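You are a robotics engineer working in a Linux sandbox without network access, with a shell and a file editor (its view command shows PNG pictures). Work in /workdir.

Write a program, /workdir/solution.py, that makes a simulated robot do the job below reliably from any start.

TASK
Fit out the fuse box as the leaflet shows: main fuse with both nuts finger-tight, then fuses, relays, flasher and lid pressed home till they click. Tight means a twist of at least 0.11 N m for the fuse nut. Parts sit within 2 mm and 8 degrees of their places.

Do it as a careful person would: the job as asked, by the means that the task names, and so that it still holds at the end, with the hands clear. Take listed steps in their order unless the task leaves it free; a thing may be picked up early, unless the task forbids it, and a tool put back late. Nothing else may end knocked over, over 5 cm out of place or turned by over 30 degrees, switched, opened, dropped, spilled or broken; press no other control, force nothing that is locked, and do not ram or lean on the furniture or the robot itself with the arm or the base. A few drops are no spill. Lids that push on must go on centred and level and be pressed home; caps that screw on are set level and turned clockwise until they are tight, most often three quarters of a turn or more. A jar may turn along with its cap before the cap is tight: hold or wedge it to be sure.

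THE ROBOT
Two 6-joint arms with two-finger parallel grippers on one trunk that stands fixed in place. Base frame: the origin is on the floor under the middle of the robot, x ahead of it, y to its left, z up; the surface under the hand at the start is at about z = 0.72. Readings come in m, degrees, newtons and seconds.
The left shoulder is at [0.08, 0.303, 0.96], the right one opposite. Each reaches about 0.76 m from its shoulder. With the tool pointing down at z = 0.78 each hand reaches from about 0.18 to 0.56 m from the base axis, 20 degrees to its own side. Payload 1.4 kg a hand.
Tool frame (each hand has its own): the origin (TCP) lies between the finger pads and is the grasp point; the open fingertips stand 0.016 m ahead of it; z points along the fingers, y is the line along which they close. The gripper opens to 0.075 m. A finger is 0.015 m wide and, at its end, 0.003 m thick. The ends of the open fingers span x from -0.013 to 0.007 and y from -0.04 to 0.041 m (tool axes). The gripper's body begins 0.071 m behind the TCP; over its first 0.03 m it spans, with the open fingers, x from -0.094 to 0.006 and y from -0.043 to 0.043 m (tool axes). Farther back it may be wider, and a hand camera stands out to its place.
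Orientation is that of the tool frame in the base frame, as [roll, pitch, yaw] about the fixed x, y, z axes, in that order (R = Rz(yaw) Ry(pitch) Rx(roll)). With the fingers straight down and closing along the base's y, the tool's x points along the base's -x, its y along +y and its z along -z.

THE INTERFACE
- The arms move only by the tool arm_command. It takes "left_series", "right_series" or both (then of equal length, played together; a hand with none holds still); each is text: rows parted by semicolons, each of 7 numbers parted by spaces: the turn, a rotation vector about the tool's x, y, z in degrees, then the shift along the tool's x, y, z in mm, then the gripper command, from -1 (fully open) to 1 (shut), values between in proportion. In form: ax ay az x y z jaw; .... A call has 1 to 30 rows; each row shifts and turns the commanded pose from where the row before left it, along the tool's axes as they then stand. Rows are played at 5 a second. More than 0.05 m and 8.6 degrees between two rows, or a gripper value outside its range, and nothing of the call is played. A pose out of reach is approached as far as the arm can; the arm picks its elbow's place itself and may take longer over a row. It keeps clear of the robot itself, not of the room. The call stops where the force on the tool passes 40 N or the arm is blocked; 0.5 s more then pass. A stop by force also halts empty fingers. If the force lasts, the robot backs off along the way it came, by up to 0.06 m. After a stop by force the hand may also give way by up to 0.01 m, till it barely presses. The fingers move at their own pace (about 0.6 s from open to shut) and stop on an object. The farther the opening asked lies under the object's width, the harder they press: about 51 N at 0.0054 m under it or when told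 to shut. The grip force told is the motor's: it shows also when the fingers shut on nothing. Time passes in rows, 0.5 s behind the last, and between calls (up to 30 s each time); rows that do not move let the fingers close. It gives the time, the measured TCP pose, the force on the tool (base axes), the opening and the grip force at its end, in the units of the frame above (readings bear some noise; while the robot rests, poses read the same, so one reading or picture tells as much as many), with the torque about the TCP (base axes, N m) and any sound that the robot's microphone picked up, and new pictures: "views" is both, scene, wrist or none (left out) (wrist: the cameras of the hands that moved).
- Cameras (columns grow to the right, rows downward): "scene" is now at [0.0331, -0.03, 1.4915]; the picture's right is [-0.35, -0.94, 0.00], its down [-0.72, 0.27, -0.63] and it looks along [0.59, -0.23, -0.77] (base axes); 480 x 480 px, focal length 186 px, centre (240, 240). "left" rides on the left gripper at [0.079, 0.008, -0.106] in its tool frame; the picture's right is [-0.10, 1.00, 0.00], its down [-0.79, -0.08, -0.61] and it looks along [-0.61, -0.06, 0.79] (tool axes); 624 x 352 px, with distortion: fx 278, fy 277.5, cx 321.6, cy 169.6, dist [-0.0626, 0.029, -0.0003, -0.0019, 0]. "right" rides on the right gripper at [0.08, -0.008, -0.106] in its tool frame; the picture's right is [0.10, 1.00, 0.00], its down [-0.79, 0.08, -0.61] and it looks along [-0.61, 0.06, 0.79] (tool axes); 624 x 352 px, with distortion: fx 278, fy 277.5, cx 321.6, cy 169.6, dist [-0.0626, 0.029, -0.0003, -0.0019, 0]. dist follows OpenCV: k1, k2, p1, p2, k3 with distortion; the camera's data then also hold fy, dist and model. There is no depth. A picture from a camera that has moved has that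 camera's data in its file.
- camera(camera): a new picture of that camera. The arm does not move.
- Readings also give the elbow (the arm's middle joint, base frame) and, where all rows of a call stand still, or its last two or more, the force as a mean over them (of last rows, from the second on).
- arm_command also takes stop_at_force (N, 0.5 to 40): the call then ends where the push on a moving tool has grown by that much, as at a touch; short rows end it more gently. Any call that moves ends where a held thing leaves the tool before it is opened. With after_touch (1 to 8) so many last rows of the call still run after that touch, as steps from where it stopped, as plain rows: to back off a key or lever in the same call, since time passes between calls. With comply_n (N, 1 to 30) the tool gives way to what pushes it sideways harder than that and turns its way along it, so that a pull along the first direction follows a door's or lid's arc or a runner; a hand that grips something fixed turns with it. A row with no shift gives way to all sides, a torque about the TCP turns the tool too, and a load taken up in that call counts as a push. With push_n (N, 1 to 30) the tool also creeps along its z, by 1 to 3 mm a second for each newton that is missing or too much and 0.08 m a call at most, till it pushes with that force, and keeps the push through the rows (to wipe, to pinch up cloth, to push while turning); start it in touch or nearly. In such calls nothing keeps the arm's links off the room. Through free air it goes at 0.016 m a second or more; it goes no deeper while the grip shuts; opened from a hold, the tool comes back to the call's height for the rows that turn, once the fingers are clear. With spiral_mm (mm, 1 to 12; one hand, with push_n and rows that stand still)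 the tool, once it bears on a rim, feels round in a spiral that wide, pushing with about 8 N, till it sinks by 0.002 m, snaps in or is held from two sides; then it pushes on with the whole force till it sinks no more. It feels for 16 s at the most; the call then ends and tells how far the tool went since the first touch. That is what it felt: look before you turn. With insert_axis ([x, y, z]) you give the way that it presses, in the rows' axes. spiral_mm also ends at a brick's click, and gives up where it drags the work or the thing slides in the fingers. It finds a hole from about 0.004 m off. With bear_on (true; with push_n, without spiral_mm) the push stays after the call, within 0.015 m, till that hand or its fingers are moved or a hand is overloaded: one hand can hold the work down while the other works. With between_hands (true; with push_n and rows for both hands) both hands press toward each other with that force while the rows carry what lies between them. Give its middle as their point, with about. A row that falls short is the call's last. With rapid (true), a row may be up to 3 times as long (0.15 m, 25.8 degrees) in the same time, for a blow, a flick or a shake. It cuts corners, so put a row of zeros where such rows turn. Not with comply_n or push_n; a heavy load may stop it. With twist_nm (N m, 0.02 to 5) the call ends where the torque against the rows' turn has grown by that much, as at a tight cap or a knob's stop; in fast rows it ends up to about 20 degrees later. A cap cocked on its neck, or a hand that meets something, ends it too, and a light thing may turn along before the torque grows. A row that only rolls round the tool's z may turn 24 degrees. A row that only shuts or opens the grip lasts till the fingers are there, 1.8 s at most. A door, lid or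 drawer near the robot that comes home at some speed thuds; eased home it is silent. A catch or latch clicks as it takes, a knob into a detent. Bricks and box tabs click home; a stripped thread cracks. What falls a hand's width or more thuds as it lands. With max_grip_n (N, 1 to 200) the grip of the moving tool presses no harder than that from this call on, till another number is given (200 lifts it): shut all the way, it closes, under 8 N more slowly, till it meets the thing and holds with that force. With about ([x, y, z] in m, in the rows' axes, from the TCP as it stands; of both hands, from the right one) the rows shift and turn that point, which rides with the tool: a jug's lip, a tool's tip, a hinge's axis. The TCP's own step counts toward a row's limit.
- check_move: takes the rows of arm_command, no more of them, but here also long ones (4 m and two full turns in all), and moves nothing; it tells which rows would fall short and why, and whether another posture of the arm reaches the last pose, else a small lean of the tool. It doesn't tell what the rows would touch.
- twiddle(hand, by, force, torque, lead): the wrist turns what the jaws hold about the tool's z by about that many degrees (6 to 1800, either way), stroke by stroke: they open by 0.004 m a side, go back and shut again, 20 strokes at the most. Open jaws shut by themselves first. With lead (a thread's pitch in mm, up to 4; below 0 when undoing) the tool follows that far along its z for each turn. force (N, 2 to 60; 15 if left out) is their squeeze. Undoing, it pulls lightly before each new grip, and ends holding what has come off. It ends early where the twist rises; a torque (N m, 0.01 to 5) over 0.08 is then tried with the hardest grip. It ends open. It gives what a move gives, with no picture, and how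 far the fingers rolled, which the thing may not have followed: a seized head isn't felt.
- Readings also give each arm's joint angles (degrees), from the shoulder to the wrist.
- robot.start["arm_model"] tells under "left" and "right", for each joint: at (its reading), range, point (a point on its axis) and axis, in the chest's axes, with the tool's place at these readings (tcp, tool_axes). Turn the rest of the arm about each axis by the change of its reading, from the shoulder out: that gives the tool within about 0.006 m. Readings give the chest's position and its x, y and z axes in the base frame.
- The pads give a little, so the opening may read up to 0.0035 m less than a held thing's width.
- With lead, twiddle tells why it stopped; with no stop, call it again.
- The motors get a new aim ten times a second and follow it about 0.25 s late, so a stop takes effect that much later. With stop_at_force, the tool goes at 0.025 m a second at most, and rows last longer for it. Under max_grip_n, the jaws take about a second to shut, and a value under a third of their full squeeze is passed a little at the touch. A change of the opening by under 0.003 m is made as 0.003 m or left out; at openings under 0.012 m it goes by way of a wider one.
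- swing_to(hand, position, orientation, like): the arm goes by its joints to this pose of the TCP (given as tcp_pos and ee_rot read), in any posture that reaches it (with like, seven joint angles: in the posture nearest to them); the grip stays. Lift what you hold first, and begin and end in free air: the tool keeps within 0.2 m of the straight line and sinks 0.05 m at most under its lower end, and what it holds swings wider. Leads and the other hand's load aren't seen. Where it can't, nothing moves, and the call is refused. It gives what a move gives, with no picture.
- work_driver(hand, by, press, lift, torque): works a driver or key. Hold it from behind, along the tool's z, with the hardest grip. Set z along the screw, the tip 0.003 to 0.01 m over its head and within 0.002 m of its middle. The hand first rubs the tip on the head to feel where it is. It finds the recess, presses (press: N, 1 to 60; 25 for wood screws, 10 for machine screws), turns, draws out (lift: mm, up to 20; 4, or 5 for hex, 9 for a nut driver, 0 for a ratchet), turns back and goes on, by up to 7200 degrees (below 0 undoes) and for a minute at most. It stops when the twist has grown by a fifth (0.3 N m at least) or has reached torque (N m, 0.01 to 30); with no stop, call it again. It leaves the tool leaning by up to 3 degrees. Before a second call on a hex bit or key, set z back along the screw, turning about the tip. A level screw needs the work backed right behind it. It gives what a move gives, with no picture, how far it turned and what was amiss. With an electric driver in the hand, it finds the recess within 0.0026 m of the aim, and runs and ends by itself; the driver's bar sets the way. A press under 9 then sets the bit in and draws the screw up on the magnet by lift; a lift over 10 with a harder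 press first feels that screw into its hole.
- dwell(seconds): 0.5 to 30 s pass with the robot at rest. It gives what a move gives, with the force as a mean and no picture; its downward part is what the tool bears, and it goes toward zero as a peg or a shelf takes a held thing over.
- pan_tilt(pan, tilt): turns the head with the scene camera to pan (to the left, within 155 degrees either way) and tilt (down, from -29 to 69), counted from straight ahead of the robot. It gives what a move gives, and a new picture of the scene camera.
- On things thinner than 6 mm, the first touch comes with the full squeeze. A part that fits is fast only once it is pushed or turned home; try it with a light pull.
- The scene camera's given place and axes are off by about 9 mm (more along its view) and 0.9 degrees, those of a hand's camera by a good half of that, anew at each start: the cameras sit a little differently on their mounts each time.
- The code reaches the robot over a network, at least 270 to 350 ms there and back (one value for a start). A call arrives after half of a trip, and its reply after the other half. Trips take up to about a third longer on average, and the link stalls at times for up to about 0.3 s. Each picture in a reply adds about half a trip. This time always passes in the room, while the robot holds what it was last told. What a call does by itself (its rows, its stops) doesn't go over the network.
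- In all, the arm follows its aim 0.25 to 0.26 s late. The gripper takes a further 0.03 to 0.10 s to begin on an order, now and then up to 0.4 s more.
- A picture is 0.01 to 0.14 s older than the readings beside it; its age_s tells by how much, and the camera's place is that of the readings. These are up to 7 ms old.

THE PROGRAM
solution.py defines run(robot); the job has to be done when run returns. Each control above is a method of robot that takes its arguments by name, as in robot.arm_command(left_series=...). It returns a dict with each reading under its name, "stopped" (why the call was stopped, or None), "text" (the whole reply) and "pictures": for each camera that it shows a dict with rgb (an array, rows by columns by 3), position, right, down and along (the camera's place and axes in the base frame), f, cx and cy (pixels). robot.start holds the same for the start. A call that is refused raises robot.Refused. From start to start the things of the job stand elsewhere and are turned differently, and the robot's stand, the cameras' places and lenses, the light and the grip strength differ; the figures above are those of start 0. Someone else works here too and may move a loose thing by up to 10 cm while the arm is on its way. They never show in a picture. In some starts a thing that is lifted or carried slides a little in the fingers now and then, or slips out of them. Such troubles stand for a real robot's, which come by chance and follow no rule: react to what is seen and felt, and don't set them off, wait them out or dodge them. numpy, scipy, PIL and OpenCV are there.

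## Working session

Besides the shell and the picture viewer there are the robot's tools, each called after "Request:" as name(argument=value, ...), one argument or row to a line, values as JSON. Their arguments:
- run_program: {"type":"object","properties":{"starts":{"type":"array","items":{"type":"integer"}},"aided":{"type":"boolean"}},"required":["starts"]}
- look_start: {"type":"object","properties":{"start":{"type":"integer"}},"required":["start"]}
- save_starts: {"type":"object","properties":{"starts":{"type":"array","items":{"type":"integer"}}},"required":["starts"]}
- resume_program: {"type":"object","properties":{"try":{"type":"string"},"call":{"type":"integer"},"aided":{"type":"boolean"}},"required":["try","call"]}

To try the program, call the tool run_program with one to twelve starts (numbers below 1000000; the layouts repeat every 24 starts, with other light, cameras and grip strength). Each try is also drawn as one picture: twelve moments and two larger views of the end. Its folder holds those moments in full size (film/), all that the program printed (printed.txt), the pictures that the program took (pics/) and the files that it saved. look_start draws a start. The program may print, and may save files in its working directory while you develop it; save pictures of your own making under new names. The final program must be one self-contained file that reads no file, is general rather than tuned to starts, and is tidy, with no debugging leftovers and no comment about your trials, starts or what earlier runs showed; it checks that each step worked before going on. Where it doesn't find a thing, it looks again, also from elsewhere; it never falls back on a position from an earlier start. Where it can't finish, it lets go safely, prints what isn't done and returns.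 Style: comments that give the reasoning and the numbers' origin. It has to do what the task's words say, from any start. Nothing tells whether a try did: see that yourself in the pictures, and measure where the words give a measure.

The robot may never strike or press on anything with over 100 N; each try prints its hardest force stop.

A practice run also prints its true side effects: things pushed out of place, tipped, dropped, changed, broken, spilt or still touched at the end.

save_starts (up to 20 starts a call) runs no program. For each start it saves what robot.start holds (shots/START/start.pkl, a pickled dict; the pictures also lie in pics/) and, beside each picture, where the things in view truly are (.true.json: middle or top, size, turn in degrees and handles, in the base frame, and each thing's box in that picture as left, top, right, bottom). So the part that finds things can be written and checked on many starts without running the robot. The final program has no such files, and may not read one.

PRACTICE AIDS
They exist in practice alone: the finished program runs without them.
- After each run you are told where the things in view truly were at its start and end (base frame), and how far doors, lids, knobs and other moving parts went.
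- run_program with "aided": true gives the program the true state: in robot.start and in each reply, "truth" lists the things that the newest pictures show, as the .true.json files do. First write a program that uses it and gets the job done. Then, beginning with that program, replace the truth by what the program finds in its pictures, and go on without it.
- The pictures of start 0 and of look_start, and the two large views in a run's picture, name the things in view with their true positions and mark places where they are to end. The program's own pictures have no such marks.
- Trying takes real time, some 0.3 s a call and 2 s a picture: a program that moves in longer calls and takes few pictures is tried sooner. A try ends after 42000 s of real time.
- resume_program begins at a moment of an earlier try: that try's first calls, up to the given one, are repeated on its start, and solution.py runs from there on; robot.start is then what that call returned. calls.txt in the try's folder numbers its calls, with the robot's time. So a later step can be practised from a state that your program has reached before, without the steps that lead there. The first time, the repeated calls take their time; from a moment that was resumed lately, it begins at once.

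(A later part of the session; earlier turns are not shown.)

```bash
cd /workdir && cat src/s1_geom.py src/s1h_shape.py src/s2_arm.py
```

```text
import functools
import itertools

import cv2
import numpy as np
from scipy.optimize import least_squares
from scipy.spatial import ConvexHull, cKDTree
from scipy.spatial.transform import Rotation

cv2.setNumThreads(1)
MM = 0.001
DEG = np.pi / 180
UP = np.array([0.0, 0.0, 1.0])
U6 = np.repeat([MM, DEG], 3)        # units of three shifts and three turns


class Trouble(Exception):
    """A step did not work out; the caller looks again and tries anew."""


# ---------------------------------------------------------------- geometry
# A pose is a 4 x 4 matrix.  Lengths are in metres, angles in radians.

def unit(v):
    return np.asarray(v, float) / np.linalg.norm(v)


def rot(v):
    """Rotation matrix of a rotation vector."""
    return cv2.Rodrigues(np.asarray(v, float))[0]


def rotvec(R):
    return Rotation.from_matrix(R).as_rotvec()


def pose(p=(0, 0, 0), R=None):
    T = np.eye(4)
    T[:3, 3] = p
    if R is not None:
        T[:3, :3] = R
    return T


def shift(x=0.0, y=0.0, z=0.0):
    return pose((x, y, z))


def turn(x=0.0, y=0.0, z=0.0):
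    return pose(R=rot((x, y, z)))


def inv(T):
    return pose(-T[:3, :3].T @ T[:3, 3], T[:3, :3].T)


def apply(T, points):
    return np.asarray(points, float) @ T[:3, :3].T + T[:3, 3]


def nudge(T, d):
    """T shifted by d[:3] and turned by d[3:], both along its own axes."""
    return T @ pose(d[:3], rot(d[3:]))


def between(A, B):
    """The six numbers that nudge A into B."""
    D = inv(A) @ B
    return np.r_[D[:3, 3], rotvec(D[:3, :3])]


def blend(A, B, s):
    return nudge(A, s * between(A, B))


def wrap(angle, period=2 * np.pi):
    return (angle + period / 2) % period - period / 2


def heading(v):
    return np.arctan2(v[1], v[0])


def poses(p, R):
    """A stack of poses."""
    T = np.zeros(np.broadcast_shapes(np.shape(p)[:-1], R.shape[:-2]) + (4, 4))
    T[..., :3, :3], T[..., :3, 3], T[..., 3, 3] = R, p, 1.0
    return T


def attitudes(yaw, lean=0.0, roll=0.0, side=0.0):
    """Tool orientations: fingers down, facing `yaw`, leaning forward by `lean` and to the left by
    `side`.  Without roll the camera is behind the fingers."""
    yaw, lean, roll, side = np.broadcast_arrays(yaw, lean, roll, side)
    R = Rotation.from_euler("ZYX", np.stack([yaw, -lean, side], -1))
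    return (R * Rotation.from_euler("YZ", np.stack([np.full(roll.shape, np.pi), roll], -1))).as_matrix()


def combinations(*values):
    """Every combination of the values, as one flat array for each argument."""
    return [a.ravel() for a in np.meshgrid(*values, indexing="ij")]


def cuboid(low, high):
    return np.array(list(itertools.product(*zip(low, high))), float)


def fill(corners, spacing):
    """Points on the faces of a body whose eight corners are ordered as those of `cuboid`."""
    corners = np.reshape(corners, (2, 2, 2, 3))
    shares = [np.linspace(0, 1, int(np.linalg.norm(np.diff(corners, axis=k), axis=-1).max() / spacing) + 2) for k in range(3)]
    a, b, c = combinations(*shares)
    skin = (a % 1) * (b % 1) * (c % 1) == 0
    return np.einsum("in,jn,kn,ijkd->nd", *[np.array([1 - s[skin], s[skin]]) for s in (a, b, c)], corners)


def grid(xs, ys, z=0.0):
    X, Y = np.meshgrid(xs, ys, indexing="ij")
    return np.stack([X, Y, np.full_like(X, z)], -1)


# ---------------------------------------------------------------- pictures

class View:
    """One picture and the pose of its camera (x right, y down, z along the view)."""

    def __init__(self, picture):
        self.rgb = np.ascontiguousarray(picture["rgb"])
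        axes = np.array([picture["right"], picture["down"], picture["along"]], float).T
        self.T = pose(picture["position"], Rotation.from_matrix(axes).as_matrix())
        self.K = np.array([[picture["f"], 0, picture["cx"]],
                           [0, picture.get("fy", picture["f"]), picture["cy"]], [0, 0, 1.0]])
        self.dist = np.array(picture.get("dist", np.zeros(5)), float)
        self.free = self.outside([])        # 0 where a gripper hides the scene

    @property
    def centre(self):
        return self.T[:3, 3]

    def pixels(self, P):
        """Pixels of points that are given in the camera's axes."""
        z = np.maximum(P[..., 2], 1e-4)
        x, y = P[..., 0] / z, P[..., 1] / z
        k1, k2, p1, p2, k3 = self.dist.tolist()
        (fx, _, cx), (_, fy, cy), _ = self.K.tolist()
        r = np.minimum(x * x + y * y, 4.0)
        g = 1 + r * (k1 + r * (k2 + r * k3))
        u = x * g + 2 * p1 * x * y + p2 * (r + 2 * x * x)
        v = y * g + p1 * (r + 2 * y * y) + 2 * p2 * x * y
        return np.stack([fx * u + cx, fy * v + cy], -1)

    def project(self, P):
        return self.pixels((np.asarray(P, float) - self.centre) @ self.T[:3, :3])

    def rays(self, uv):
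        uv = np.asarray(uv, float)
        n = cv2.undistortPointsIter(uv.reshape(-1, 1, 2), self.K, self.dist, None, None, (3, 20, 1e-9))
        n = n.reshape(uv.shape)
        return np.concatenate([n, np.ones_like(n[..., :1])], -1) @ self.T[:3, :3].T

    def on_level(self, uv, z):
        d = self.rays(uv)
        return self.centre + d * ((z - self.centre[2]) / d[..., 2])[..., None]

    def sample(self, uv, image=None, zero=0):
        """Interpolated values, less `zero`, at a two-dimensional array of pixels; 0 outside the picture."""
        uv = np.clip(uv, -1e4, 1e4).astype(np.float32)
        values = cv2.remap(self.rgb if image is None else image, uv[..., 0], uv[..., 1], cv2.INTER_LINEAR, borderValue=zero)
        return values.astype(np.float32) - zero

    def colour(self, uv, name):
        """How surely the pixels have a colour, from -1 to 1, once `classify` has worked that out."""
        return self.sample(uv, self.colours[name], 128) / 127

    def outside(self, bodies, margin=0):
        """A mask of the pixels that show none of the convex bodies, each given by its points."""
        mask = np.ones(self.rgb.shape[:2], np.uint8)
        for points in bodies:
            P = (points - self.centre) @ self.T[:3, :3]
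            P = P[P[:, 2] > 0.25 * np.linalg.norm(P, axis=1)]        # the rest is far out of the picture
            if len(P):
                hull = cv2.convexHull(self.pixels(P).round().astype(np.int32))
                cv2.fillConvexPoly(mask, hull, 0)
                cv2.polylines(mask, [hull], True, 0, max(1, 2 * margin))
        return mask


# ---------------------------------------------------------------- shapes

class Solid:
    """A convex body of one colour, given by its corners in mm."""

    def __init__(self, corners, colour):
        self.corners, self.colour = np.array(corners, float) * MM, colour
        hull = ConvexHull(self.corners)
        self.planes, self.triangles = hull.equations, self.corners[hull.simplices]
        self.edges = [(*self.corners[np.delete(hull.simplices[i], k)], self.planes[i, :3], self.planes[j, :3])
                      for i, neighbours in enumerate(hull.neighbors) for k, j in enumerate(neighbours)
                      if i < j and self.planes[i, :3] @ self.planes[j, :3] < 0.9999]

    def contains(self, points):
        return (points @ self.planes[:, :3].T + self.planes[:, 3]).max(-1) < 0

    def hides(self, points, eye):
        """Whether the body lies between the points and the eye."""
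        height = points @ self.planes[:, :3].T + self.planes[:, 3] + 0.1 * MM
        slope = (eye - points) @ self.planes[:, :3].T + 1e-12
        s = -height / slope
        return np.where(slope < 0, s, 0).max(-1).clip(0) < np.where(slope > 0, s, 1).min(-1).clip(None, 1)


def brick(low, high, colour):
    return Solid(cuboid(low, high), colour)


def prism(radius, low, high, colour, sides=20, at=(0, 0)):
    angles = np.arange(sides) * 2 * np.pi / sides
    return Solid([(at[0] + radius * np.cos(a), at[1] + radius * np.sin(a), z) for a in angles for z in (low, high)], colour)


class Shape:
    """Convex bodies that make up a thing, with evenly spread points on its skin and its edges."""

    def __init__(self, *solids):
        self.solids = solids
        self.corners = np.vstack([solid.corners for solid in solids])
        self.low, self.high = self.corners.min(0), self.corners.max(0)

    def outside(self, points, own):
        return ~np.any([np.zeros(len(points), bool)] + [solid.contains(points) for solid in self.solids if solid is not own], 0)

    def skin(self):
        """For each colour: points, normals times the area that each stands for."""
        groups = {}
        for solid in [solid for solid in self.solids if solid.colour]:
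            a, b, c = solid.triangles.transpose(1, 0, 2)
            areas = np.linalg.norm(np.cross(b - a, c - a), axis=1) / 2
            count = int(np.clip(areas.sum() / (2.2 * MM) ** 2, 16, 300))
            share = (np.arange(count) + 0.5) / count * areas.sum()
            face = np.searchsorted(np.cumsum(areas), share)
            s = np.sqrt((np.cumsum(areas)[face] - share) / areas[face])[:, None]
            t = (np.arange(count) * 0.618034 % 1)[:, None]        # the golden ratio spreads them evenly
            points, normals = (a[face] + s * ((b - a)[face] + t * (c - b)[face])), solid.planes[face, :3]
            keep = self.outside(points + 0.1 * MM * normals, solid)
            groups.setdefault(solid.colour, []).append(np.hstack([points, normals * areas.sum() / count])[keep])
        return {colour: np.hsplit(np.vstack(rows).astype(np.float32), 2) for colour, rows in groups.items()}

    def edges(self):
        """Points 1.5 mm apart: place, direction, and the normals of the two faces that meet there."""
        rows = []
        for solid in self.solids:
            for a, b, n, m in solid.edges:
                count = max(1, int(np.linalg.norm(b - a) / (1.5 * MM)) - 1)
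                points = np.linspace(a, b, count + 2)[1:-1]
                keep = self.outside(points + 0.1 * MM * n, solid) & self.outside(points + 0.1 * MM * m, solid)
                rows += [(p, unit(b - a), n, m) for p in points[keep]]
        return np.array(rows).transpose(1, 0, 2)


# ---------------------------------------------------------------- the arms

JOINTS = [0, 1, 3, 4, 5, 6]        # the third of the seven readings is a dummy
FULL_OPENING = 0.075
TIP = 16 * MM                      # the fingertips, ahead of the TCP
# Joint stiffness (N m / rad), from force readings against the joints' lag when pressing on the bench.
STIFFNESS = np.array([80.0, 80.0, 80.0, 10.0, 10.0, 10.0])
# Lag at which a joint breaks loose from its friction: first guesses, refined as the arm moves.
FRICTION = np.array([0.6, 1.7, 1.1, 1.3, 1.1, 0.9]) * DEG
STRETCHED = 22 * DEG               # the controller straightens the elbow to about 18 degrees
BENT = 36 * DEG                    # a straighter elbow leaves little room for corrections


def finger_solids(opening):
    """The two fingers as four convex bodies in the tool frame.

    A finger, measured with the other hand's camera, is a wedge: 13 x 3 mm at the tip, its edge
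    away from the camera sloping back at 47 degrees, 7 mm thick 30 mm up and 22 mm at its root.
    """
    tip = [(6, 0, 16), (-7, 0, 16), (6, 3, 16), (-7, 3, 16)]
    waist = [(4.5, 0, -14), (-40, 0, -14), (4.5, 7, -14), (-40, 7, -14)]
    root = [(2, 0, -66), (-94, 0, -55), (2, 22, -66), (-94, 22, -55)]
    return [(np.array(a + b) * MM + [0, opening / 2, 0]) * [1, side, 1]
            for side in (1, -1) for a, b in ((tip, waist), (waist, root))]


GRIPPER_BODY = cuboid((-0.094, -0.05, -0.10), (0.006, 0.05, -0.062))


@functools.lru_cache(maxsize=64)
def gripper_points(opening):
    """Points of the gripper and the wrist, and the distance that each must keep from things."""
    fingers = finger_solids(opening)
    groups = [(fill(fingers[k], 3 * MM), 0.0) for k in (0, 2)] + [(fill(fingers[k], 10 * MM), 4.0) for k in (1, 3)]
    groups += [(fill(GRIPPER_BODY, 14 * MM), 6.0),
               (np.linspace((-0.01, 0, -0.115), (0.07, 0, -0.115), 7), 14.0),    # the camera's stalk
               ([(0.086, 0, -0.114)], 24.0),                                     # the camera
               ([(-0.044, 0, z) for z in (-0.125, -0.15, -0.17, -0.2, -0.24)], 48.0)]
    return (np.vstack([points for points, _ in groups]).astype(np.float32),
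            np.concatenate([np.full(len(points), radius * MM, np.float32) for points, radius in groups]))


class Hand:
    """One arm with its gripper and camera.

    Joint values `q` are always motor readings.  `tool(q)` is where the tool truly is: it adds the
    joint errors found by `calibrate`.  The command is tracked as joint values too, since friction
    and stiffness belong to the joints.
    """

    def __init__(self, robot, side):
        self.robot, self.side = robot, side
        start, model = robot.start, robot.start["arm_model"][side]
        chest = np.array(start["chest position"], float)
        self.q_start = np.array(model["at"])[JOINTS] * DEG
        self.limits = np.array(model["range"])[JOINTS] * DEG
        self.points = np.array(model["point"])[JOINTS] + chest
        self.axes = np.array([unit(model["axis"][j]) for j in JOINTS])
        self.twists = np.zeros((6, 4, 4))
        self.twists[:, :3, :3], self.twists[:, :3, 3] = np.cross(np.eye(3), self.axes[:, None]), np.cross(self.points, self.axes)
        axes = Rotation.from_matrix(np.array(model["tool_axes"]).T).as_matrix()
        self.tool_start = pose(model["tcp"] + chest, axes)
        self.shoulder, hinge, elbow, pitch, yaw, _ = self.points
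        wrist = yaw + self.axes[4] * ((pitch - yaw) @ self.axes[4])     # where the last two axes meet
        self.wrist = apply(inv(self.tool_start), wrist)
        self.hinge = np.linalg.norm((hinge - self.shoulder)[:2]) + 1j * (hinge - self.shoulder)[2]
        self.links = np.linalg.norm([elbow - hinge, pitch - elbow, wrist - pitch], axis=1)
        self.signs = np.sign(self.angles(self.forward(self.q_start + 0.01)) - self.angles(self.tool_start))
        self.zeros = self.q_start - self.signs * self.angles(self.tool_start)
        self.edge = {1: FRICTION.copy(), -1: FRICTION.copy()}
        self.jaw = -1.0
        self.load, self.grip = None, None       # the part that is held, and its pose in the tool frame
        self.heard = ""
        self.adrift = False
        self.read(start)
        self.command = self.q.copy()
        self.eye_drawn = inv(self.forward(self.q)) @ View(start["pictures"][side]).T
        self.set_errors(np.zeros(17))
        self.sightings = []

    # -- kinematics

    def chain(self, q):
        """Tool poses by the arm's model, and their Jacobians (joints by rows; shift, then turn)."""
        angles = (q - self.q_start)[..., None, None]
        M = np.eye(4) + np.sin(angles) * self.twists + (1 - np.cos(angles)) * (self.twists @ self.twists)
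        for j in range(1, 6):
            M[..., j, :, :] = M[..., j - 1, :, :] @ M[..., j, :, :]
        T = M[..., 5, :, :] @ self.tool_start
        axes, points = ((M[..., :3, :3] @ vectors[..., None])[..., 0] for vectors in (self.axes, self.points))
        return T, np.concatenate([np.cross(axes, T[..., None, :3, 3] - points - M[..., :3, 3]), axes], -1)

    def forward(self, q):
        return self.chain(q)[0]

    def droop(self, q):
        """How far the joints give under the arm's weight: 0.44 degrees at the shoulder and 0.68 at the
        wrist for a level link; the wrist's yaw has 0.17 of play to each side."""
        _, lift, bend, wrist, yaw, _ = np.moveaxis((q - self.zeros) * self.signs, -1, 0)
        level = np.cos(lift - bend + wrist)
        shoulder = np.cos(lift) + 0.6 * np.cos(lift - bend) + 0.25 * level
        none = np.zeros_like(level)
        return np.stack([none, -0.44 * shoulder, none, -0.68 * level * np.cos(yaw), -0.17 * np.tanh(10 * np.sin(yaw)), none], -1) * DEG * self.signs

    def slip(self, q):
        """True joint angles less the readings.  Besides a fixed offset and the droop there is a share
        that acts like a shift and a tilt of the arm's foot, up to 8.6 degrees in any joint.  Form and
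        figures were fitted to pictures of the box from some hundred postures."""
        T, J = self.chain(q)
        wanted = J[..., :3] @ (self.foot + np.cross(self.tilt, T[..., :3, 3] - self.shoulder))[..., None] + J[..., 3:] @ self.tilt[:, None]
        share = np.linalg.solve(J @ np.swapaxes(J, -1, -2) + 0.008 ** 2 * np.eye(6), wanted)[..., 0]
        return self.offsets + self.droop(q) + share / np.maximum(1, np.abs(share).max(-1, keepdims=True) / (8.6 * DEG))

    def tool(self, q=None):
        q = self.q if q is None else np.asarray(q)
        return self.forward(q + self.slip(q))

    def set_errors(self, errors):
        """Errors of the six joints, of the camera's place (6) and of the arm's foot (3 shifts, 2 tilts).

        The same fit gives their means, and shows that the large errors of the wrist come with others
        that keep the tool near its place: 4.2 mm of the foot for a degree of pitch, and 0.3 degrees of
        the first joint for one of yaw.
        """
        self.errors = errors
        self.offsets = errors[:6] + [0.3 * errors[4], 0.09 * DEG, 0.2 * DEG, 0, 0, 0]
        self.eye = nudge(self.eye_drawn, errors[6:12])
        self.foot = errors[12:15] + (np.array([4.2, 0, -0.6]) * errors[3] / DEG + [1.3, 0, -1.4]) * MM
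        self.tilt = np.array([errors[15], errors[16] - 0.89 * DEG, 0])

    def angles(self, T):
        """The arm's six angles for tool poses T, each up to a sign and a constant; NaN if too far.

        Shoulder, elbow and wrist pitch work in one upright plane, in which a point is written as a
        complex number: reach + i height.
        """
        wrist = T[..., :3, :3] @ self.wrist + T[..., :3, 3] - self.shoulder
        swing = np.arctan2(wrist[..., 1], wrist[..., 0])
        flat = (T[..., 0, :3] + 1j * T[..., 1, :3]) * np.exp(-1j * swing)[..., None]
        x, y, z = np.moveaxis(flat.real + 1j * T[..., 2, :3], -1, 0)
        z = z / np.abs(z)
        upper, fore, short = self.links
        span = np.hypot(wrist[..., 0], wrist[..., 1]) + 1j * wrist[..., 2] - short * z - self.hinge
        cosine = (np.abs(span) ** 2 - upper ** 2 - fore ** 2) / (2 * upper * fore)
        bend = np.arccos(np.where(np.abs(cosine) < 1, cosine, np.nan))
        lift = np.angle(span) + np.arctan2(fore * np.sin(bend), upper + fore * np.cos(bend))
        return np.stack([swing, lift, bend, wrap(np.angle(z) - lift + bend), np.arcsin(flat.imag[..., 2].clip(-1, 1)),
                         np.arctan2((y / z).imag, -(x / z).imag)], -1)

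    def postures(self, T, elbow=BENT, margin=4 * DEG):
        """Readings at which the tool is truly at the poses T; NaN where the arm cannot take them."""
        true = self.angles(T) * self.signs + self.zeros
        q = true - self.offsets
        near = ((q > self.limits[:, 0] - 5 * DEG) & (q < self.limits[:, 1] + 5 * DEG)).all(-1)
        for _ in range(5 * near.any()):
            q[near] = true[near] - self.slip(q[near])
        fine = near & ((q > self.limits[:, 0] + margin) & (q < self.limits[:, 1] - margin)).all(-1) & (q[..., 2] > elbow)
        return np.where(fine[..., None], q, np.nan)

    def solve(self, T, elbow=STRETCHED, margin=2 * DEG):
        q = self.postures(T, elbow, margin)
        if np.isnan(q[0]):
            raise Trouble("out of the %s arm's reach" % self.side)
        return q

    # -- readings

    def read(self, reply):
        """Takes the state from a reply.  The joints come in tenths of a degree, and the tool's
        position in tenths of a millimetre; together they give the joints more finely."""
        name = self.side + "_"
        q = np.array(reply[name + "joint angles"], float)[JOINTS] * DEG
        R = Rotation.from_euler("xyz", reply[name + "ee_rot"], degrees=True).as_matrix()
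        self.reading = pose(reply[name + "tcp_pos"], R)
        T, J = self.chain(q)
        weights = np.array([6e3] * 3 + [2e3] * 9)
        error = np.r_[self.reading[:3, 3] - T[:3, 3], rotvec(R @ T[:3, :3].T), np.zeros(6)]
        self.q = q + np.linalg.lstsq(np.vstack([J.T, np.eye(6)]) * weights[:, None], error * weights, rcond=None)[0]
        self.opening = reply[name + "opening"]
        self.grip_force = reply[name + "gripper_force"]
        self.force = np.array(reply.get(name + "mean force", reply[name + "contact_force"]), float)
        self.moment = np.array(reply[name + "moment"], float)
        self.reply = reply

    def view(self, picture=None):
        """A picture of this hand's camera (a new one if none is given) with its true pose."""
        view = View(picture or self.robot.camera(camera=self.side)["pictures"][self.side])
        view.q, view.opening, view.tool, view.hand = self.q.copy(), self.opening, self.tool(), self
        view.T = view.tool @ self.eye
        margin = 2 if len(self.sightings) > 8 else 16        # pixels; the camera's mount is some 5 mm off at first
        view.free = view.outside([apply(view.tool, body) for body in finger_solids(self.opening) + [fill(GRIPPER_BODY, 0.02)]], margin)
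        keep_view(view)  #DBG
        return view

    # -- moving

    def rows(self, commands):
        """Rows for arm_command that pass through the given joint commands."""
        rows, last = [], self.command
        for q in commands:
            step = between(self.forward(last), self.forward(q))
            parts = int(max(np.linalg.norm(step[:3]) / 0.045, np.linalg.norm(step[3:]) / (7.8 * DEG))) + 1
            for k in range(parts):
                d = between(*(self.forward(last + (q - last) * (k + i) / parts) for i in (0, 1)))
                rows.append(" ".join("%.4f" % v for v in (*d[3:] / DEG, *d[:3] / MM, self.jaw)))
            last = q
        return rows

    def send(self, rows, **options):
        reply = self.robot.arm_command(**{self.side + "_series": ";".join(rows)}, **options)
        self.take(reply)
        return reply

    def take(self, reply):
        self.read(reply)
        self.heard += " ".join(line for line in reply["text"].splitlines() if line.startswith("heard"))
        trace(self, reply)  #DBG

    def play(self, commands, **options):
        """Commands the joints as given.  Returns whether all of it was played."""
        if self.adrift:
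            self.rebase()
        rows = self.rows(commands)
        for first in range(0, len(rows), 30):
            reply = self.send(rows[first:first + 30], **options)
            if reply["stopped"] or "out of reach" in reply["text"]:
                self.rebase()
                return False
        self.command = np.array(commands[-1])
        return True

    def rebase(self):
        """After a stop or a built-in routine the command is unknown: sets it to where the arm is."""
        angles = Rotation.from_matrix(self.reading[:3, :3]).as_euler("xyz", degrees=True)
        self.command = self.q.copy()
        try:
            self.take(self.robot.swing_to(hand=self.side, position=self.reading[:3, 3].tolist(),
                                          orientation=angles.tolist(), like=self.reply[self.side + "_joint angles"]))
            self.adrift = False
        except self.robot.Refused:      # too near the robot's body: tried again before the next move
            log("rebase refused")  #DBG
            self.adrift = True

    def lead(self, direction):
        return np.where(direction > 0, self.edge[1], -self.edge[-1]) * np.abs(direction)

    def learn(self, missed, way, gain):
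        """A joint that fell short has more friction than was thought, one that overshot has less."""
        for j in np.flatnonzero(way):
            edge = self.edge[int(way[j])]
            edge[j] = np.clip(edge[j] + gain[j] * np.clip(missed[j] * way[j], -0.6 * DEG, 0.6 * DEG), 0.1 * DEG, FRICTION[j] + 1.5 * DEG)

    def must_play(self, commands, **options):
        if not self.play(commands, **options):
            raise Trouble("the %s arm was stopped: %s" % (self.side, self.reply["stopped"]))

    def follow(self, path, learn=True, push=0.0, **options):
        """Moves the joints along `path`.  A joint only turns while its command leads it by its
        friction lag, so that lead is added on the way and taken off at the end."""
        at, way, commands = self.q.copy(), np.zeros(6), []
        for q in path:
            moving = np.abs(q - at) > 0.04 * DEG
            way = np.where(moving, np.sign(q - at), way)
            if not commands:
                commands.append(at + 0.8 * self.lead(way))
            at = np.where(moving, q, at)
            commands.append(at + self.lead(way) - push * self.lever((0, 0, TIP))[:, 2] / STIFFNESS)
        self.must_play(commands + commands[-1:] * 2 + [at], **options)
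        if learn:
            self.learn(at - self.q, way, np.full(6, 0.6))

    def kick(self, step, **options):
        """A small step of the joints.  A lead that lasts for only one row moves a joint by 0.3 of what
        it has beyond the friction, which gives finer steps than stick and slip otherwise allow."""
        start, way = self.q.copy(), np.sign(step)
        short = np.abs(step) < 0.35 * DEG
        held = start + np.where(short, 0, step + self.lead(way))
        peak = held + np.where(short, step / 0.3 + self.lead(way) + 0.2 * DEG * way, 0)
        self.must_play([held] * (0 if short.all() else 2) + [peak, start + step], **options)
        self.learn(start + step - self.q, way, np.where(short, 1.0, 0.5))

    def line(self, T, step=15 * MM, start=None):
        """Joint path that takes the tool straight to T."""
        A = self.tool(start)
        d = between(A, T)
        count = int(max(np.linalg.norm(d[:3]) / step, np.linalg.norm(d[3:]) / (5 * DEG))) + 1
        return [self.solve(nudge(A, d * k / count), STRETCHED - 4 * DEG, DEG) for k in range(1, count + 1)]

    def arc(self, goal, start=None):
        """Joint path that turns all joints evenly, in steps of about a row."""
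        q = self.q if start is None else start
        count = int(np.abs((goal - q) / [4, 4, 4, 5, 6, 7]).max() / DEG) + 1
        return [q + (goal - q) * k / count for k in range(1, count + 1)]

    def go(self, T, step=15 * MM, **options):
        self.follow(self.line(T, step), **options)

    def lever(self, point):
        """How `point` of the tool moves with each joint (by rows)."""
        T, J = self.chain(self.q + self.slip(self.q))
        return J[:, :3] + np.cross(J[:, 3:], T[:3, :3] @ point)

    def settle(self, T, point=(0, 0, TIP), within=0.5 * MM, angle=0.7 * DEG, scale=(1, 1, 1), tries=10):
        """Brings `point` of the tool onto its place in the pose T; returns the distance left.

        T may be a function that tells the pose from a new picture.  The wrist is left alone once it
        is within `angle`, and the large joints make up for it.  `scale` weighs the error along the
        base's axes.
        """
        options = {"views": "wrist"} if callable(T) else {}
        if callable(T):
            self.play([self.command], **options)
        for attempt in range(tries + 1):
            goal = T(self.view(self.reply["pictures"][self.side])) if callable(T) else T
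            error = apply(goal, point) - apply(self.tool(), point)
            left, step = np.linalg.norm(error * scale), self.solve(goal) - self.q
            step[3:] *= np.abs(step[3:]) > angle * np.array([1, 0.7, 0.7]) * (1 + 0.15 * attempt)
            if (left < within * (1 + 0.1 * attempt) and not step[3:].any()) or attempt == tries:
                log('settled', attempt, error / MM)  #DBG
                return left
            J = self.lever(point)
            step[:3] = np.linalg.solve(J[:3] @ J[:3].T + 1e-4 * np.eye(3), J[:3] @ (error - step[3:] @ J[3:]))
            step[:3] *= np.linalg.norm(J[:3] * scale, axis=1) * np.abs(step[:3]) > 0.45 * within
            self.kick(step, **options)

    def dip(self, force, rows=4):
        """Lowers the tool by the shoulder alone until it bears with about `force`: a way that is known
        exactly, since the other joints stay stuck."""
        down = -self.lever((0, 0, TIP))[1, 2] * np.eye(6)[1]
        start = self.q + 0.9 * self.lead(np.sign(down))
        extra = force * down / STIFFNESS + 0.1 * self.lead(np.sign(down))
        self.play([start + extra * k / rows for k in range(rows + 1)] + [start + extra] * 2 + [self.q.copy()], views="wrist")

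    def press(self, T, point, force, rise=5, hold=3):
        """Moves `point` of the tool straight to its place in T and pushes on with `force`, then eases off.

        Each joint is commanded beyond its place by just the torque that this force asks of it.  A
        plain command beyond the contact would push askew and let the soft wrist fold.
        """
        goal = self.solve(T, STRETCHED - 4 * DEG, DEG)
        torque = self.lever(point) @ force
        way = np.where(np.abs(goal - self.q) > 0.12 * DEG, np.sign(goal - self.q), 0)
        start = self.q + 0.9 * self.lead(way)
        peak = goal + 0.9 * self.lead(way) + torque / STIFFNESS
        self.play([start + (peak - start) * k / rise for k in range(rise + 1)] + [peak] * hold)
        return self.force

    def ease(self):
        self.play([(self.command + self.q) / 2, self.q.copy()])

    def set_opening(self, opening):
        """Opens or closes the fingers to a width, with the arm at rest."""
        self.jaw = float(np.clip(1 - 2 * opening / FULL_OPENING, -1, 1))
        self.play([self.command] * 3)
```

```bash
cd /workdir && cat src/s3_box.py src/s3k_kinds.py src/s4_cal.py src/dbg.py
```

```text
# ---------------------------------------------------------------- the fuse box
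# Box frame: origin in the middle of the top, x to the back (the blade fuses are in front), y to the
# left.  All figures were measured on a mosaic of hand-camera pictures of the top.

BOX_HALF = np.array([67.5, 95.0]) * MM
BOX_HEIGHT = 28 * MM
# The white print: centre of brightness x, y, middle x, y, size x, y and amount of white (mm, mm2).
MARKS = np.array(
    [(23.97, 70.16, 23.5, 70.1, 10.8, 22.0, 105), (24.43, 23.09, 23.5, 23.1, 10.8, 21.2, 95),
     (24.17, -23.89, 23.5, -23.9, 10.8, 22.0, 107), (23.71, -70.47, 23.7, -69.7, 5.0, 27.3, 63),
     (-12.36, 74.46, -12.3, 74.3, 6.4, 14.2, 38), (-12.40, 36.23, -12.3, 36.3, 6.4, 14.4, 38),
     (-16.34, -42.46, -16.3, -42.8, 5.8, 36.3, 106)]
    + [(x, y, -60.3, 70 - 20 * k, 6.6, 4.8 if white < 20 else 9.2, white) for k, (x, y, white) in enumerate(
        [(-60.48, 69.84, 27), (-60.44, 49.80, 27), (-60.36, 29.97, 29), (-60.43, 9.79, 27),
         (-60.29, -10.05, 30), (-60.37, -30.19, 29), (-60.21, -49.81, 17), (-60.32, -69.87, 30)])])
MARK_POINTS = np.c_[MARKS[:, :2] * MM, np.zeros(len(MARKS))]
STUDS = np.array([(0.5, -18.0, 0.0), (0.5, -68.0, 0.0)]) * MM
STUD_TOP = 19 * MM
CASE = brick((-71, -98.5, -28), (71, 98.5, 0), None)
FLANGES = brick((-60, -119, -28), (60, 119, -24), None)
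BOLTS = [prism(5.5, -24, -20, None, 8, at) for at in itertools.product((-45, 45), (-110, 110))]
POSTS = [prism(4, 0, STUD_TOP / MM, None, 8, stud[:2] / MM) for stud in STUDS]
# A wooden parts block is mounted beside the box.  Behind them stands the leaflet, leaning back by 36 degrees.
BLOCK = brick((-74, -359, -28), (94, -151, -12), None)
LEAFLET = brick((0, -210, 0), (60, 210, 330), None)
LEAFLET_LEAN = turn(y=36 * DEG)


def sketch_box(xs, ys):
    """The box's top as a grey picture over a grid of the box frame."""
    P = grid(xs, ys)[..., :2]
    image = np.where((np.abs(P) < BOX_HALF).all(-1), 0.0, 0.35)
    for _, _, x, y, dx, dy, white in MARKS:
        image[(np.abs(P / MM - (x, y)) < (dx / 2, dy / 2)).all(-1)] = white / (dx * dy)
    return image.astype(np.float32)


def best_matches(image, draw, yaws, count=1, valid=None):
    """Correlates `image` with the templates draw(yaw); returns (score, yaw, row, column) peaks."""
    scores = []
    for yaw in yaws:
        template = draw(yaw)
        pad = [(n // 2, n // 2) for n in template.shape[:2]] + [(0, 0)] * (image.ndim - 2)
        scores.append(cv2.matchTemplate(np.pad(image, pad), template, cv2.TM_CCORR) / np.linalg.norm(template))
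    scores, peaks = np.array(scores), []
    for _ in range(count):
        k, row, column = np.unravel_index(scores.argmax(), scores.shape)
        peaks.append((scores[k, row, column], yaws[k], row, column))
        scores[:, max(0, row - 20):row + 20, max(0, column - 20):column + 20] = -np.inf
    return peaks


def box_candidates(view, bench):
    """Likely box poses in a head picture: a dark slab with the brown parts block on its right."""
    cell = 4 * MM
    xs, ys = np.arange(0.2, 0.9, cell), np.arange(-0.7, 0.7, cell)
    uv = view.project(grid(xs, ys, bench + 0.02))
    logs = np.log(view.sample(uv) + 8)
    planes = np.dstack([logs.mean(2), 2 * (logs[..., 0] - logs[..., 2])])
    planes -= np.median(planes[40:110, 90:260], axis=(0, 1))
    planes = np.clip(planes, -0.8, 0.8) * view.sample(uv, view.free)[..., None]

    def draw(yaw):
        P = np.abs(apply(turn(z=-yaw), grid(*[np.arange(-90, 91) * cell] * 2))[..., None, :2] - [(0, 0), (0.01, -0.255)])
        box, block = ((P[..., k, :] < half).all(-1) for k, half in enumerate((BOX_HALF, (0.084, 0.104))))
        around = (P[..., 0, :] < BOX_HALF + 0.04).all(-1) & ~box
        return (box[..., None] * [-1, -0.7] + around[..., None] * [0.6, 0.4] + block[..., None] * [0, 0.6]).astype(np.float32)

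    peaks = best_matches(planes.astype(np.float32), draw, np.arange(-60, 61, 4) * DEG, 3)
    return [shift(xs[row], ys[column], bench + BOX_HEIGHT) @ turn(z=yaw) for _, yaw, row, column in peaks]


def search_marks(view, box):
    """The box's pose as this view has it, searched up to 70 mm and 14 degrees around `box`."""
    cell = 1.5 * MM
    xs, ys = np.arange(-100, 101) * cell, np.arange(-120, 121) * cell
    best = None
    for rise in (-0.015, 0.0, 0.015):
        uv = view.project(apply(box, grid(xs, ys, rise)))
        grey, free = view.sample(uv).min(-1), view.sample(uv, view.free)
        ground = cv2.morphologyEx(cv2.GaussianBlur(grey, (0, 0), 0.7), cv2.MORPH_OPEN, np.ones((11, 11)))
        dark = ground < np.percentile(grey[60:140, 70:170], 30) * 1.5 + 5
        marks = cv2.GaussianBlur(np.clip((grey - ground) / (ground + 30), 0, 1.5) * dark * free, (0, 0), 1.5)
        top = cv2.GaussianBlur(sketch_box(xs[50:-50], ys[50:-50]) * (np.abs(grid(xs[50:-50], ys[50:-50])[..., :2]) < BOX_HALF).all(-1),
                               (0, 0), 1.5)
        top -= cv2.GaussianBlur(top, (0, 0), 6)
        middle = (top.shape[1] // 2, top.shape[0] // 2)
        peak = best_matches(marks, lambda yaw: cv2.warpAffine(top, cv2.getRotationMatrix2D(middle, yaw / DEG, 1), top.shape[::-1]),
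                            np.arange(-14, 15, 2) * DEG)[0]
        if best is None or peak[0] > best[0]:
            best = peak[0], box @ shift(xs[peak[2]], ys[peak[3]], rise) @ turn(z=peak[1])
    return best[1]


def measure_marks(view, box, free, margin):
    """Centres of brightness of the marks that lie in plain sight: their numbers and pixels.

    Blur does not move such a centre.  A mark that is partly covered shows too little or too much
    white, compared with the others, and is left out.
    """
    found = []
    for k, (_, _, x, y, dx, dy, white) in enumerate(MARKS):
        xs, ys = (c + np.arange(-n, n + 1) * 0.4 for c, n in ((x, int((dx / 2 + margin) / 0.4)), (y, int((dy / 2 + margin) / 0.4))))
        P = grid(xs * MM, ys * MM)
        uv = view.project(apply(box, P))
        if view.sample(uv, free).min() < 1:
            continue
        grey = view.sample(uv).min(-1)
        ground = np.percentile(np.r_[grey[0], grey[-1], grey[:, 0], grey[:, -1]], 40)
        weight = np.clip(grey - ground - 0.08 * (grey.max() - ground), 0, None)
        if grey.max() > 1.25 * ground + 8:
            centre = (P * weight[..., None]).sum((0, 1)) / weight.sum()
            found.append((k, weight.sum() / white, *view.project(apply(box, centre))))
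    found = np.array(found).reshape(-1, 4)
    if len(found):
        found = found[np.abs(np.log(found[:, 1] / np.median(found[:, 1]))) < 0.45]
    return found[:, 0].astype(int), found[:, 2:]


def sight_box(view, box, covers=(), loose=False):
    """The box's pose as this view has it, starting from `box`; None if too few marks fit.

    `covers` are convex bodies in the box frame that may hide marks.  With `loose` the start is
    taken to be rough in all six degrees of freedom; otherwise height and tilt are trusted more.
    """
    prior = np.array([20, 20, 20, 100, 100, 100] if loose else [4, 4, 1.0, 5, 5, 15]) * MM
    d = np.zeros(6)
    for margin in (4.0, 3.5, 3.0, 2.8, 2.8) if loose else (3.3, 2.8, 2.8):
        seen = nudge(box, d)
        free = view.free * view.outside([apply(seen, body) for body in [post.corners for post in POSTS] + list(covers)])
        marks, uv = measure_marks(view, seen, free, margin)
        if len(marks) < 4:
            return None
        fit = least_squares(lambda x: np.r_[(view.project(apply(nudge(box, x * prior), MARK_POINTS[marks])) - uv).ravel() / 0.3, x],
                            d / prior, loss="soft_l1", max_nfev=15)
        d = fit.x * prior
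    good = np.linalg.norm(fit.fun[:-6].reshape(-1, 2), axis=1) < 2.5
    view.marks = marks[good], uv[good]
    if good.sum() < max(4, 0.6 * len(marks)) or (loose and good.sum() < 7):
        return None
    return nudge(box, d)


# ---------------------------------------------------------------- the parts
# A part's frame has its origin in the middle of its body; when it is fitted, its axes are the box's,
# and its head points up.  Sizes were measured with the hand cameras.

X, Y, Z = np.eye(3)
# The flat of a finger near its tip, in the tool frame.
PAD = np.array([(x, 0, 16 - s) for s in np.arange(0, 26, 0.5) for x in np.arange(6, -7.1 - 1.1 * s, -0.5)]) * MM


class Grip:
    """A way to hold a part: closing along `across` from the side `up`, with the tool leaning by `lean`.

    The fingers reach `depth` under the part's face.  They are centred on it, or else they leave
    `out` of its head free for the other hand.  `G` is the tool's pose in the part's frame.
    """

    def __init__(self, kind, up, across, lean, depth, out=None):
        self.touch = depth > np.ptp(kind.body.corners @ up) - 0.5 * MM      # the fingertips go down to the bench
        if kind.name == "main" and up[2] > 0.5 and abs(across[1]) > 0.5:
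            depth = min(depth, 10.5 * MM)                                    # or to the main fuse's tabs
        self.up, self.lean, self.depth, self.out = up, lean, depth, out
        corners = kind.shape.corners if abs(across[2]) > 0.5 else kind.body.corners
        low, high = (corners @ across).min(), (corners @ across).max()
        self.width = high - low
        R = rot((0, -lean, 0))
        pad = PAD @ R.T
        sunk = depth - pad[:, 2].max()
        touching = pad[pad[:, 2] + sunk > 0, 0]
        along = -touching.mean() if out is None else kind.half[2] - out - touching.max()
        face = pose(up * (kind.body.corners @ up).max() + across * (low + high) / 2, np.array([np.cross(up, across), across, -up]).T)
        self.G = face @ pose((along, 0, sunk), R)


class Kind:
    """A sort of part.

    ups    directions that can point up when it lies, one of each set that looks alike
    depth  how far below its head the fingers hold it when they fit it (mm)
    entry  how far above its seat it first meets the box (mm)
    turns  how many turns about its z fit its seat
    """

    def __init__(self, name, solids, ups, depth, entry, turns=2):
        self.name, self.shape, self.ups = name, Shape(*solids), np.array(ups, float)
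        self.body, self.colour = solids[0], solids[0].colour
        self.half = self.body.corners.max(0)
        self.depth, self.entry = depth * MM, entry * MM
        self.turns = np.array([turn(z=2 * np.pi * k / turns) for k in range(turns)])
        self.flat = name in ("nut", "main", "lid")        # fitted as it lies; the others lie on their side

    def resting(self, up, x, y, yaw, level):
        """Poses on a level surface; `yaw` is the heading of the head, or else of the part's x."""
        ahead = X if abs(up[2]) > 0.5 else Z
        R = Rotation.from_rotvec(np.multiply.outer(yaw, UP)).as_matrix() @ np.array([ahead, np.cross(up, ahead), up])
        return poses(np.stack(np.broadcast_arrays(x, y, level - (self.shape.corners @ up).min()), -1), R)

    def up(self, T):
        """The direction of the part that points up at the pose T."""
        if self.name == "flasher" and abs(T[2, 2]) < 0.7:
            return unit(T[2, :3] * (1, 1, 0))
        normals = self.body.planes[:, :3]
        return normals[(normals @ T[2, :3]).argmax()].round(6)

    def acrosses(self, up):
        """The directions along which the fingers can close, coming from `up`."""
        if abs(up[2]) < 0.5:
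            lines = [Z] if self.name == "nut" else [np.cross(Z, up), Z]
        elif self.name == "nut":
            lines = [rot((0, 0, k * 60 * DEG)) @ Y for k in range(3)]
        else:
            lines = [Y, X]
        return [sign * line for line in lines for sign in (1, -1)]

    def deepest(self, up):
        """How deep the fingers go for a part that lies on the bench."""
        height = np.ptp(self.shape.corners @ up)
        return self.depth if up[2] > 0.5 else height if height < 8 * MM else min(height - 2 * MM, 21 * MM)

    def top_grips(self):
        """Grips for fitting it."""
        return [Grip(self, Z, across, lean * DEG, self.depth) for across in self.acrosses(Z) for lean in (0, 10, 20, 30, 40, 48, -15, -30)]

    def side_grips(self, up):
        """Grips for offering it to the other hand."""
        return [Grip(self, up, np.cross(Z, up), lean * DEG, self.deepest(up), self.depth + 0.5 * MM) for lean in (0, -15, -30, 12)]

    def any_grips(self, up):
        """Grips for moving it."""
        return [Grip(self, up, across, lean * DEG, self.deepest(up) * share)
                for across in self.acrosses(up) for lean in (0, 15, 30, 40, 50, -20, -40) for share in (1.0, 0.7)]


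def centred(size, colour, at=(0, 0, 0)):
    return brick(np.array(at) - np.array(size) / 2, np.array(at) + np.array(size) / 2, colour)


def blade(colour):
    pins = [centred((5.2, 0.7, 6.5), "neutral", (x, 0, -9.4)) for x in (-4.65, 4.65)]
    return Kind("blade", [centred((19.1, 5.1, 12.3), colour)] + pins, [Y, X, -Z, Z], 7, 6.5)


def cartridge(colour):
    return Kind("cartridge", [centred((12, 14, 22), colour)], [X, Y, Z], 7, 9)


def relay(colour):
    pins = [centred((0.8, 6.3, 11), "warm", (8.4, 0, -18))]
    pins += [centred((6.3, 0.8, 11), "warm", (x, y, -18)) for x, y in ((0, 8.4), (0, -8.4), (-8.0, 0))]
    return Kind("relay", [centred((28, 28, 25), colour)] + pins, [-Y, -Z, Z], 11, 11, turns=1)


KINDS = {**{colour + " blade": blade(colour) for colour in ("red", "blue", "yellow", "green", "warm")},
         **{colour + " cartridge": cartridge(colour) for colour in ("pink", "green")},
         **{colour + " relay": relay(colour) for colour in ("neutral", "blue")},
         "flasher": Kind("flasher", [prism(14, -13, 13, "neutral"), prism(14.05, -13.05, -10, None)]
                         + [centred((6.3, 0.8, 11), "warm", (0, y, -18.5)) for y in (-5, 5)], [Y, -Z, Z], 11, 11),
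         "nut": Kind("nut", [prism(7.5, -5, 5, "neutral", 6)], [Z, Y], 10, 14.2, turns=24),
         "main": Kind("main", [centred((18, 26, 12), "neutral")] + [centred((16, 21, 1.5), "warm", (0, y, -5.25)) for y in (-23.5, 23.5)],
                      [Z, -Z, X], 12, 16),
         "lid": Kind("lid", [centred((12, 50, 16), "dark"), brick((-71, -98.5, -51), (71, 98.5, -8), None)], [Z], 16, 10)}


class Part:
    """One part of the job.  `seat` is its pose in the box frame when it is fitted."""

    def __init__(self, name, kind, x, y, z):
        self.name, self.kind, self.seat = name, KINDS[kind], shift(x * MM, y * MM, z * MM)
        self.T = None           # where it was last seen
        self.fitted = self.doubted = False


def parts_list():
    """The parts in the order of the leaflet."""
    blades = [("10 A", "red"), ("15 A", "blue"), ("20 A", "yellow"), ("10 A", "red"),
              ("30 A", "green"), ("15 A", "blue"), ("5 A", "warm"), ("20 A", "yellow")]
    return [Part("main fuse", "main", 0.5, -43, 9.3), Part("left nut", "nut", 0.5, -18, 9.8), Part("right nut", "nut", 0.5, -68, 9.8),
            Part("30 A cartridge", "pink cartridge", 0.6, 74, 2), Part("40 A cartridge", "green cartridge", 0.6, 36, 2),
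            Part("horn relay", "neutral relay", 43.5, 70.1, 12.5), Part("fan relay", "blue relay", 43.5, 23.1, 12.5),
            Part("pump relay", "neutral relay", 43.5, -23.9, 12.5), Part("flasher", "flasher", 43.5, -70, 13),
            *[Part("%s fuse of slot %d" % (rating, k + 1), colour + " blade", -43.4, 70 - 20 * k, 6.15)
              for k, (rating, colour) in enumerate(blades)],
            Part("lid", "lid", 0, 0, 41)]


# ---------------------------------------------------------------- calibration
# The readings are some degrees and millimetres off, anew at each start.  Pictures of the box from a
# dozen postures give each joint's error, the camera's place on the gripper and the box's pose.

# Spread of the unknowns: those of `Hand.set_errors`; the box's x, y, z and yaw.
ARM_SPREAD = np.r_[np.array([0.22, 0.27, 0.27, 2.5, 1.5, 2]) * DEG, np.array([3, 3, 5]) * MM, [0.33 * DEG] * 3,
                   np.array([1.7, 2, 1.3]) * MM, [0.25 * DEG] * 2]
BOX_SPREAD = np.array([30 * MM, 30 * MM, 0.5 * MM, 6 * DEG])
PLAY = np.array([0.1, 0.04, 0.04, 0.06, 0.08, 0.08]) * DEG     # of each joint, unseen by its motor


def mark_errors(view, box, camera):
    view.T = camera
    return (view.project(apply(box, MARK_POINTS[view.marks[0]])) - view.marks[1]).ravel()


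def whitener(hand, view, box):
    """Weights for a picture's mark errors: the joints' play moves all of its marks together."""
    errors = np.array([mark_errors(view, box, T @ hand.eye) for T in hand.tool(view.q + np.vstack([np.zeros(6), np.diag(PLAY)]))])
    sway = errors[1:] - errors[0]
    return np.linalg.inv(np.linalg.cholesky(sway.T @ sway + 0.2 ** 2 * np.eye(sway.shape[1])))


def calibrate(hands, box, bench):
    """Fits the hands to their sightings of the box; returns the box."""
    hands = [hand for hand in hands if hand.sightings]
    weights = [[whitener(hand, view, box) for view in hand.sightings] for hand in hands]
    origin = shift(z=bench + BOX_HEIGHT - box[2, 3]) @ box

    def unpack(x):
        for hand, errors in zip(hands, x[4:].reshape(len(hands), -1)):
            hand.set_errors(errors * ARM_SPREAD)
        d = x[:4] * BOX_SPREAD
        return origin @ shift(*d[:3]) @ turn(z=d[3])

    def misfit(x):
        box, parts = unpack(x), [x]
        for hand, weight in zip(hands, weights):
            cameras = hand.tool([view.q for view in hand.sightings]) @ hand.eye
            parts += [W @ mark_errors(view, box, T) for view, W, T in zip(hand.sightings, weight, cameras)]
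        return np.concatenate(parts)

    start = np.concatenate([np.zeros(4)] + [hand.errors / ARM_SPREAD for hand in hands])
    fit = least_squares(misfit, start, loss="soft_l1", f_scale=2.5, max_nfev=8, ftol=1e-3)
    box = unpack(fit.x)
    for hand in hands: log('cal', hand.side, len(hand.sightings), hand.errors / np.repeat([DEG, MM, DEG, MM, DEG], [6, 3, 3, 3, 2]), box[:3, 3] / MM, '%.2f %.2f' % (heading(box[:, 0]) / DEG, fit.fun.std()))  #DBG
    return box
import pickle as _pk, os as _os, time as _time, sys as _sys  #DBG
np.set_printoptions(precision=2, suppress=True, linewidth=220)  #DBG
_D = dict(n=0, calls=0, f=None, t=None, t0=_time.time(), on=_os.path.exists('.link'), sim=0)  #DBG
def log(*a):  #DBG
    if not _D['on']: return print(*a) if _os.environ.get('V') else None  #DBG
    if _D['f'] is None: _D['f'] = open('log.txt', 'w')  #DBG
    print('[%d %d %.0f]' % (_D['calls'], _D['n'], _D['sim']), *a, file=_D['f'], flush=True)  #DBG
def trace(h, r):  #DBG
    if not _D['on']: return  #DBG
    if _D['t'] is None: _D['t'] = open('trace.txt', 'w')  #DBG
    _D['calls'] += 1; _D['sim'] = r['time']; _D['truth'] = r.get('truth')  #DBG
    extra = [l for l in r['text'].splitlines() if not l.startswith(('left_', 'right_', 'time', 'chest', 'head')) and 'joints allow' not in l]  #DBG
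    print(_D['calls'], r['time'], '%.0f/%.0f' % (_time.time() - _D['t0'], _time.process_time()), _sys._getframe(2).f_code.co_name, h.side[0], 'tip', apply(h.tool(), (0, 0, TIP)) / MM, 'q', h.q / DEG, 'F', h.force, 'M', h.moment, 'op', h.opening, h.grip_force, r['stopped'] or '', *extra, file=_D['t'], flush=True)  #DBG
def keep_view(v):  #DBG
    if not _D['on']: return  #DBG
    _D['n'] += 1; v.n = _D['n']; d = dict(v.__dict__); d['side'] = d.pop('hand').side if 'hand' in d else 'scene'  #DBG
    d['rgb'] = cv2.imencode('.png', v.rgb)[1]; d['free'] = cv2.imencode('.png', v.free)[1]; d['truth'] = _D.get('truth')  #DBG
    _os.makedirs('v', exist_ok=True); _pk.dump(d, open('v/%04d.pkl' % _D['n'], 'wb'))  #DBG
def load_view(run, n):  #DBG
    v = View.__new__(View); v.__dict__ = _pk.load(open('%s/v/%04d.pkl' % (run, n), 'rb'))  #DBG
    v.rgb = cv2.imdecode(v.rgb, -1); v.free = cv2.imdecode(v.free, -1); return v  #DBG
def draw(v, shapes, centre=None, size=60, zoom=4, text=''):  #DBG
    c = v.project(shapes[0][1][:3, 3] if centre is None else centre)  #DBG
    im = cv2.warpAffine(v.rgb[:, :, ::-1], np.array([[zoom, 0, zoom * (size / 2 - c[0])], [0, zoom, zoom * (size / 2 - c[1])]]), (int(size * zoom),) * 2, flags=cv2.INTER_CUBIC)  #DBG
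    im = np.ascontiguousarray(np.clip(im * float(np.clip(150 / (np.percentile(im, 80) + 1), 1, 2.2)), 0, 255).astype(np.uint8))  #DBG
    for k, (shape, T) in enumerate(shapes):  #DBG
        for p in (v.project(apply(T, visible_edges(shape, T, v, ())[0])) - c + size / 2) * zoom:  #DBG
            cv2.circle(im, tuple(int(x) for x in np.clip(p, -1e4, 1e4) * 8), 6, [(255, 255, 0), (255, 0, 255), (0, 255, 0)][k % 3], -1, cv2.LINE_AA, 3)  #DBG
    cv2.putText(im, text, (3, 13), 0, .42, (0, 255, 255), 1); return im  #DBG
class _P(_pk.Pickler):  #DBG
    def persistent_id(self, o):  #DBG
        if o is _D.get('robot', 0): return 'robot'  #DBG
        if isinstance(o, type) and globals().get(o.__name__) is o and o.__module__ == View.__module__: return 'c' + o.__name__  #DBG
        if isinstance(o, Kind): return 'k' + [k for k, v in KINDS.items() if v is o][0]  #DBG
        if isinstance(o, np.ndarray) and o.ndim > 1 and o.shape[:2] == (352, 624): return 'none'  #DBG
class _U(_pk.Unpickler):  #DBG
    def persistent_load(self, p): return _D.get('robot') if p == 'robot' else None if p == 'none' else KINDS[p[1:]] if p[0] == 'k' else globals()[p[1:]]  #DBG
def checkpoint(obj, name):  #DBG
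    if not _D['on']: return  #DBG
    _D['robot'] = obj.robot; _os.makedirs('cp', exist_ok=True); log('checkpoint', name)  #DBG
    _P(open('cp/%09.1f_%s.pkl' % (_D['sim'], name.replace(' ', '_')), 'wb')).dump(obj)  #DBG
def restore(robot, path=None):  #DBG
    import glob; _D['robot'] = robot  #DBG
    if path is None:  #DBG
        c = glob.glob('/workdir/runs/*_start%s/cp/*.pkl' % _os.getcwd().split('start')[-1])  #DBG
        path = min(sorted(c)[::-1], key=lambda f: round(abs(float(f.split('/')[-1].split('_')[0]) - robot.start['time']), 1))  #DBG
    log('restore', path, robot and robot.start['time']); obj = _U(open(path, 'rb')).load()  #DBG
    for h in obj.hands if robot else (): q = h.q; h.read(robot.start); log('drift', (h.q - q) / DEG)  #DBG
    return obj  #DBG
_S = []  #DBG
def shot(v, shapes, text='', centre=None, size=None):  #DBG
    if not _D['on']: return  #DBG
    if size is None: size = float(np.clip(2.6 * 278 * (shapes[0][0].high - shapes[0][0].low).max() / np.linalg.norm(shapes[0][1][:3, 3] - v.centre), 60, 400))  #DBG
    _os.makedirs('s', exist_ok=True); _S.append(0)  #DBG
    cv2.imwrite('s/%04d.jpg' % len(_S), cv2.resize(draw(v, shapes, centre, size, 240.01 / size, '%d%s %s' % (v.n, v.hand.side[0], text)), (240, 240)))  #DBG
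```

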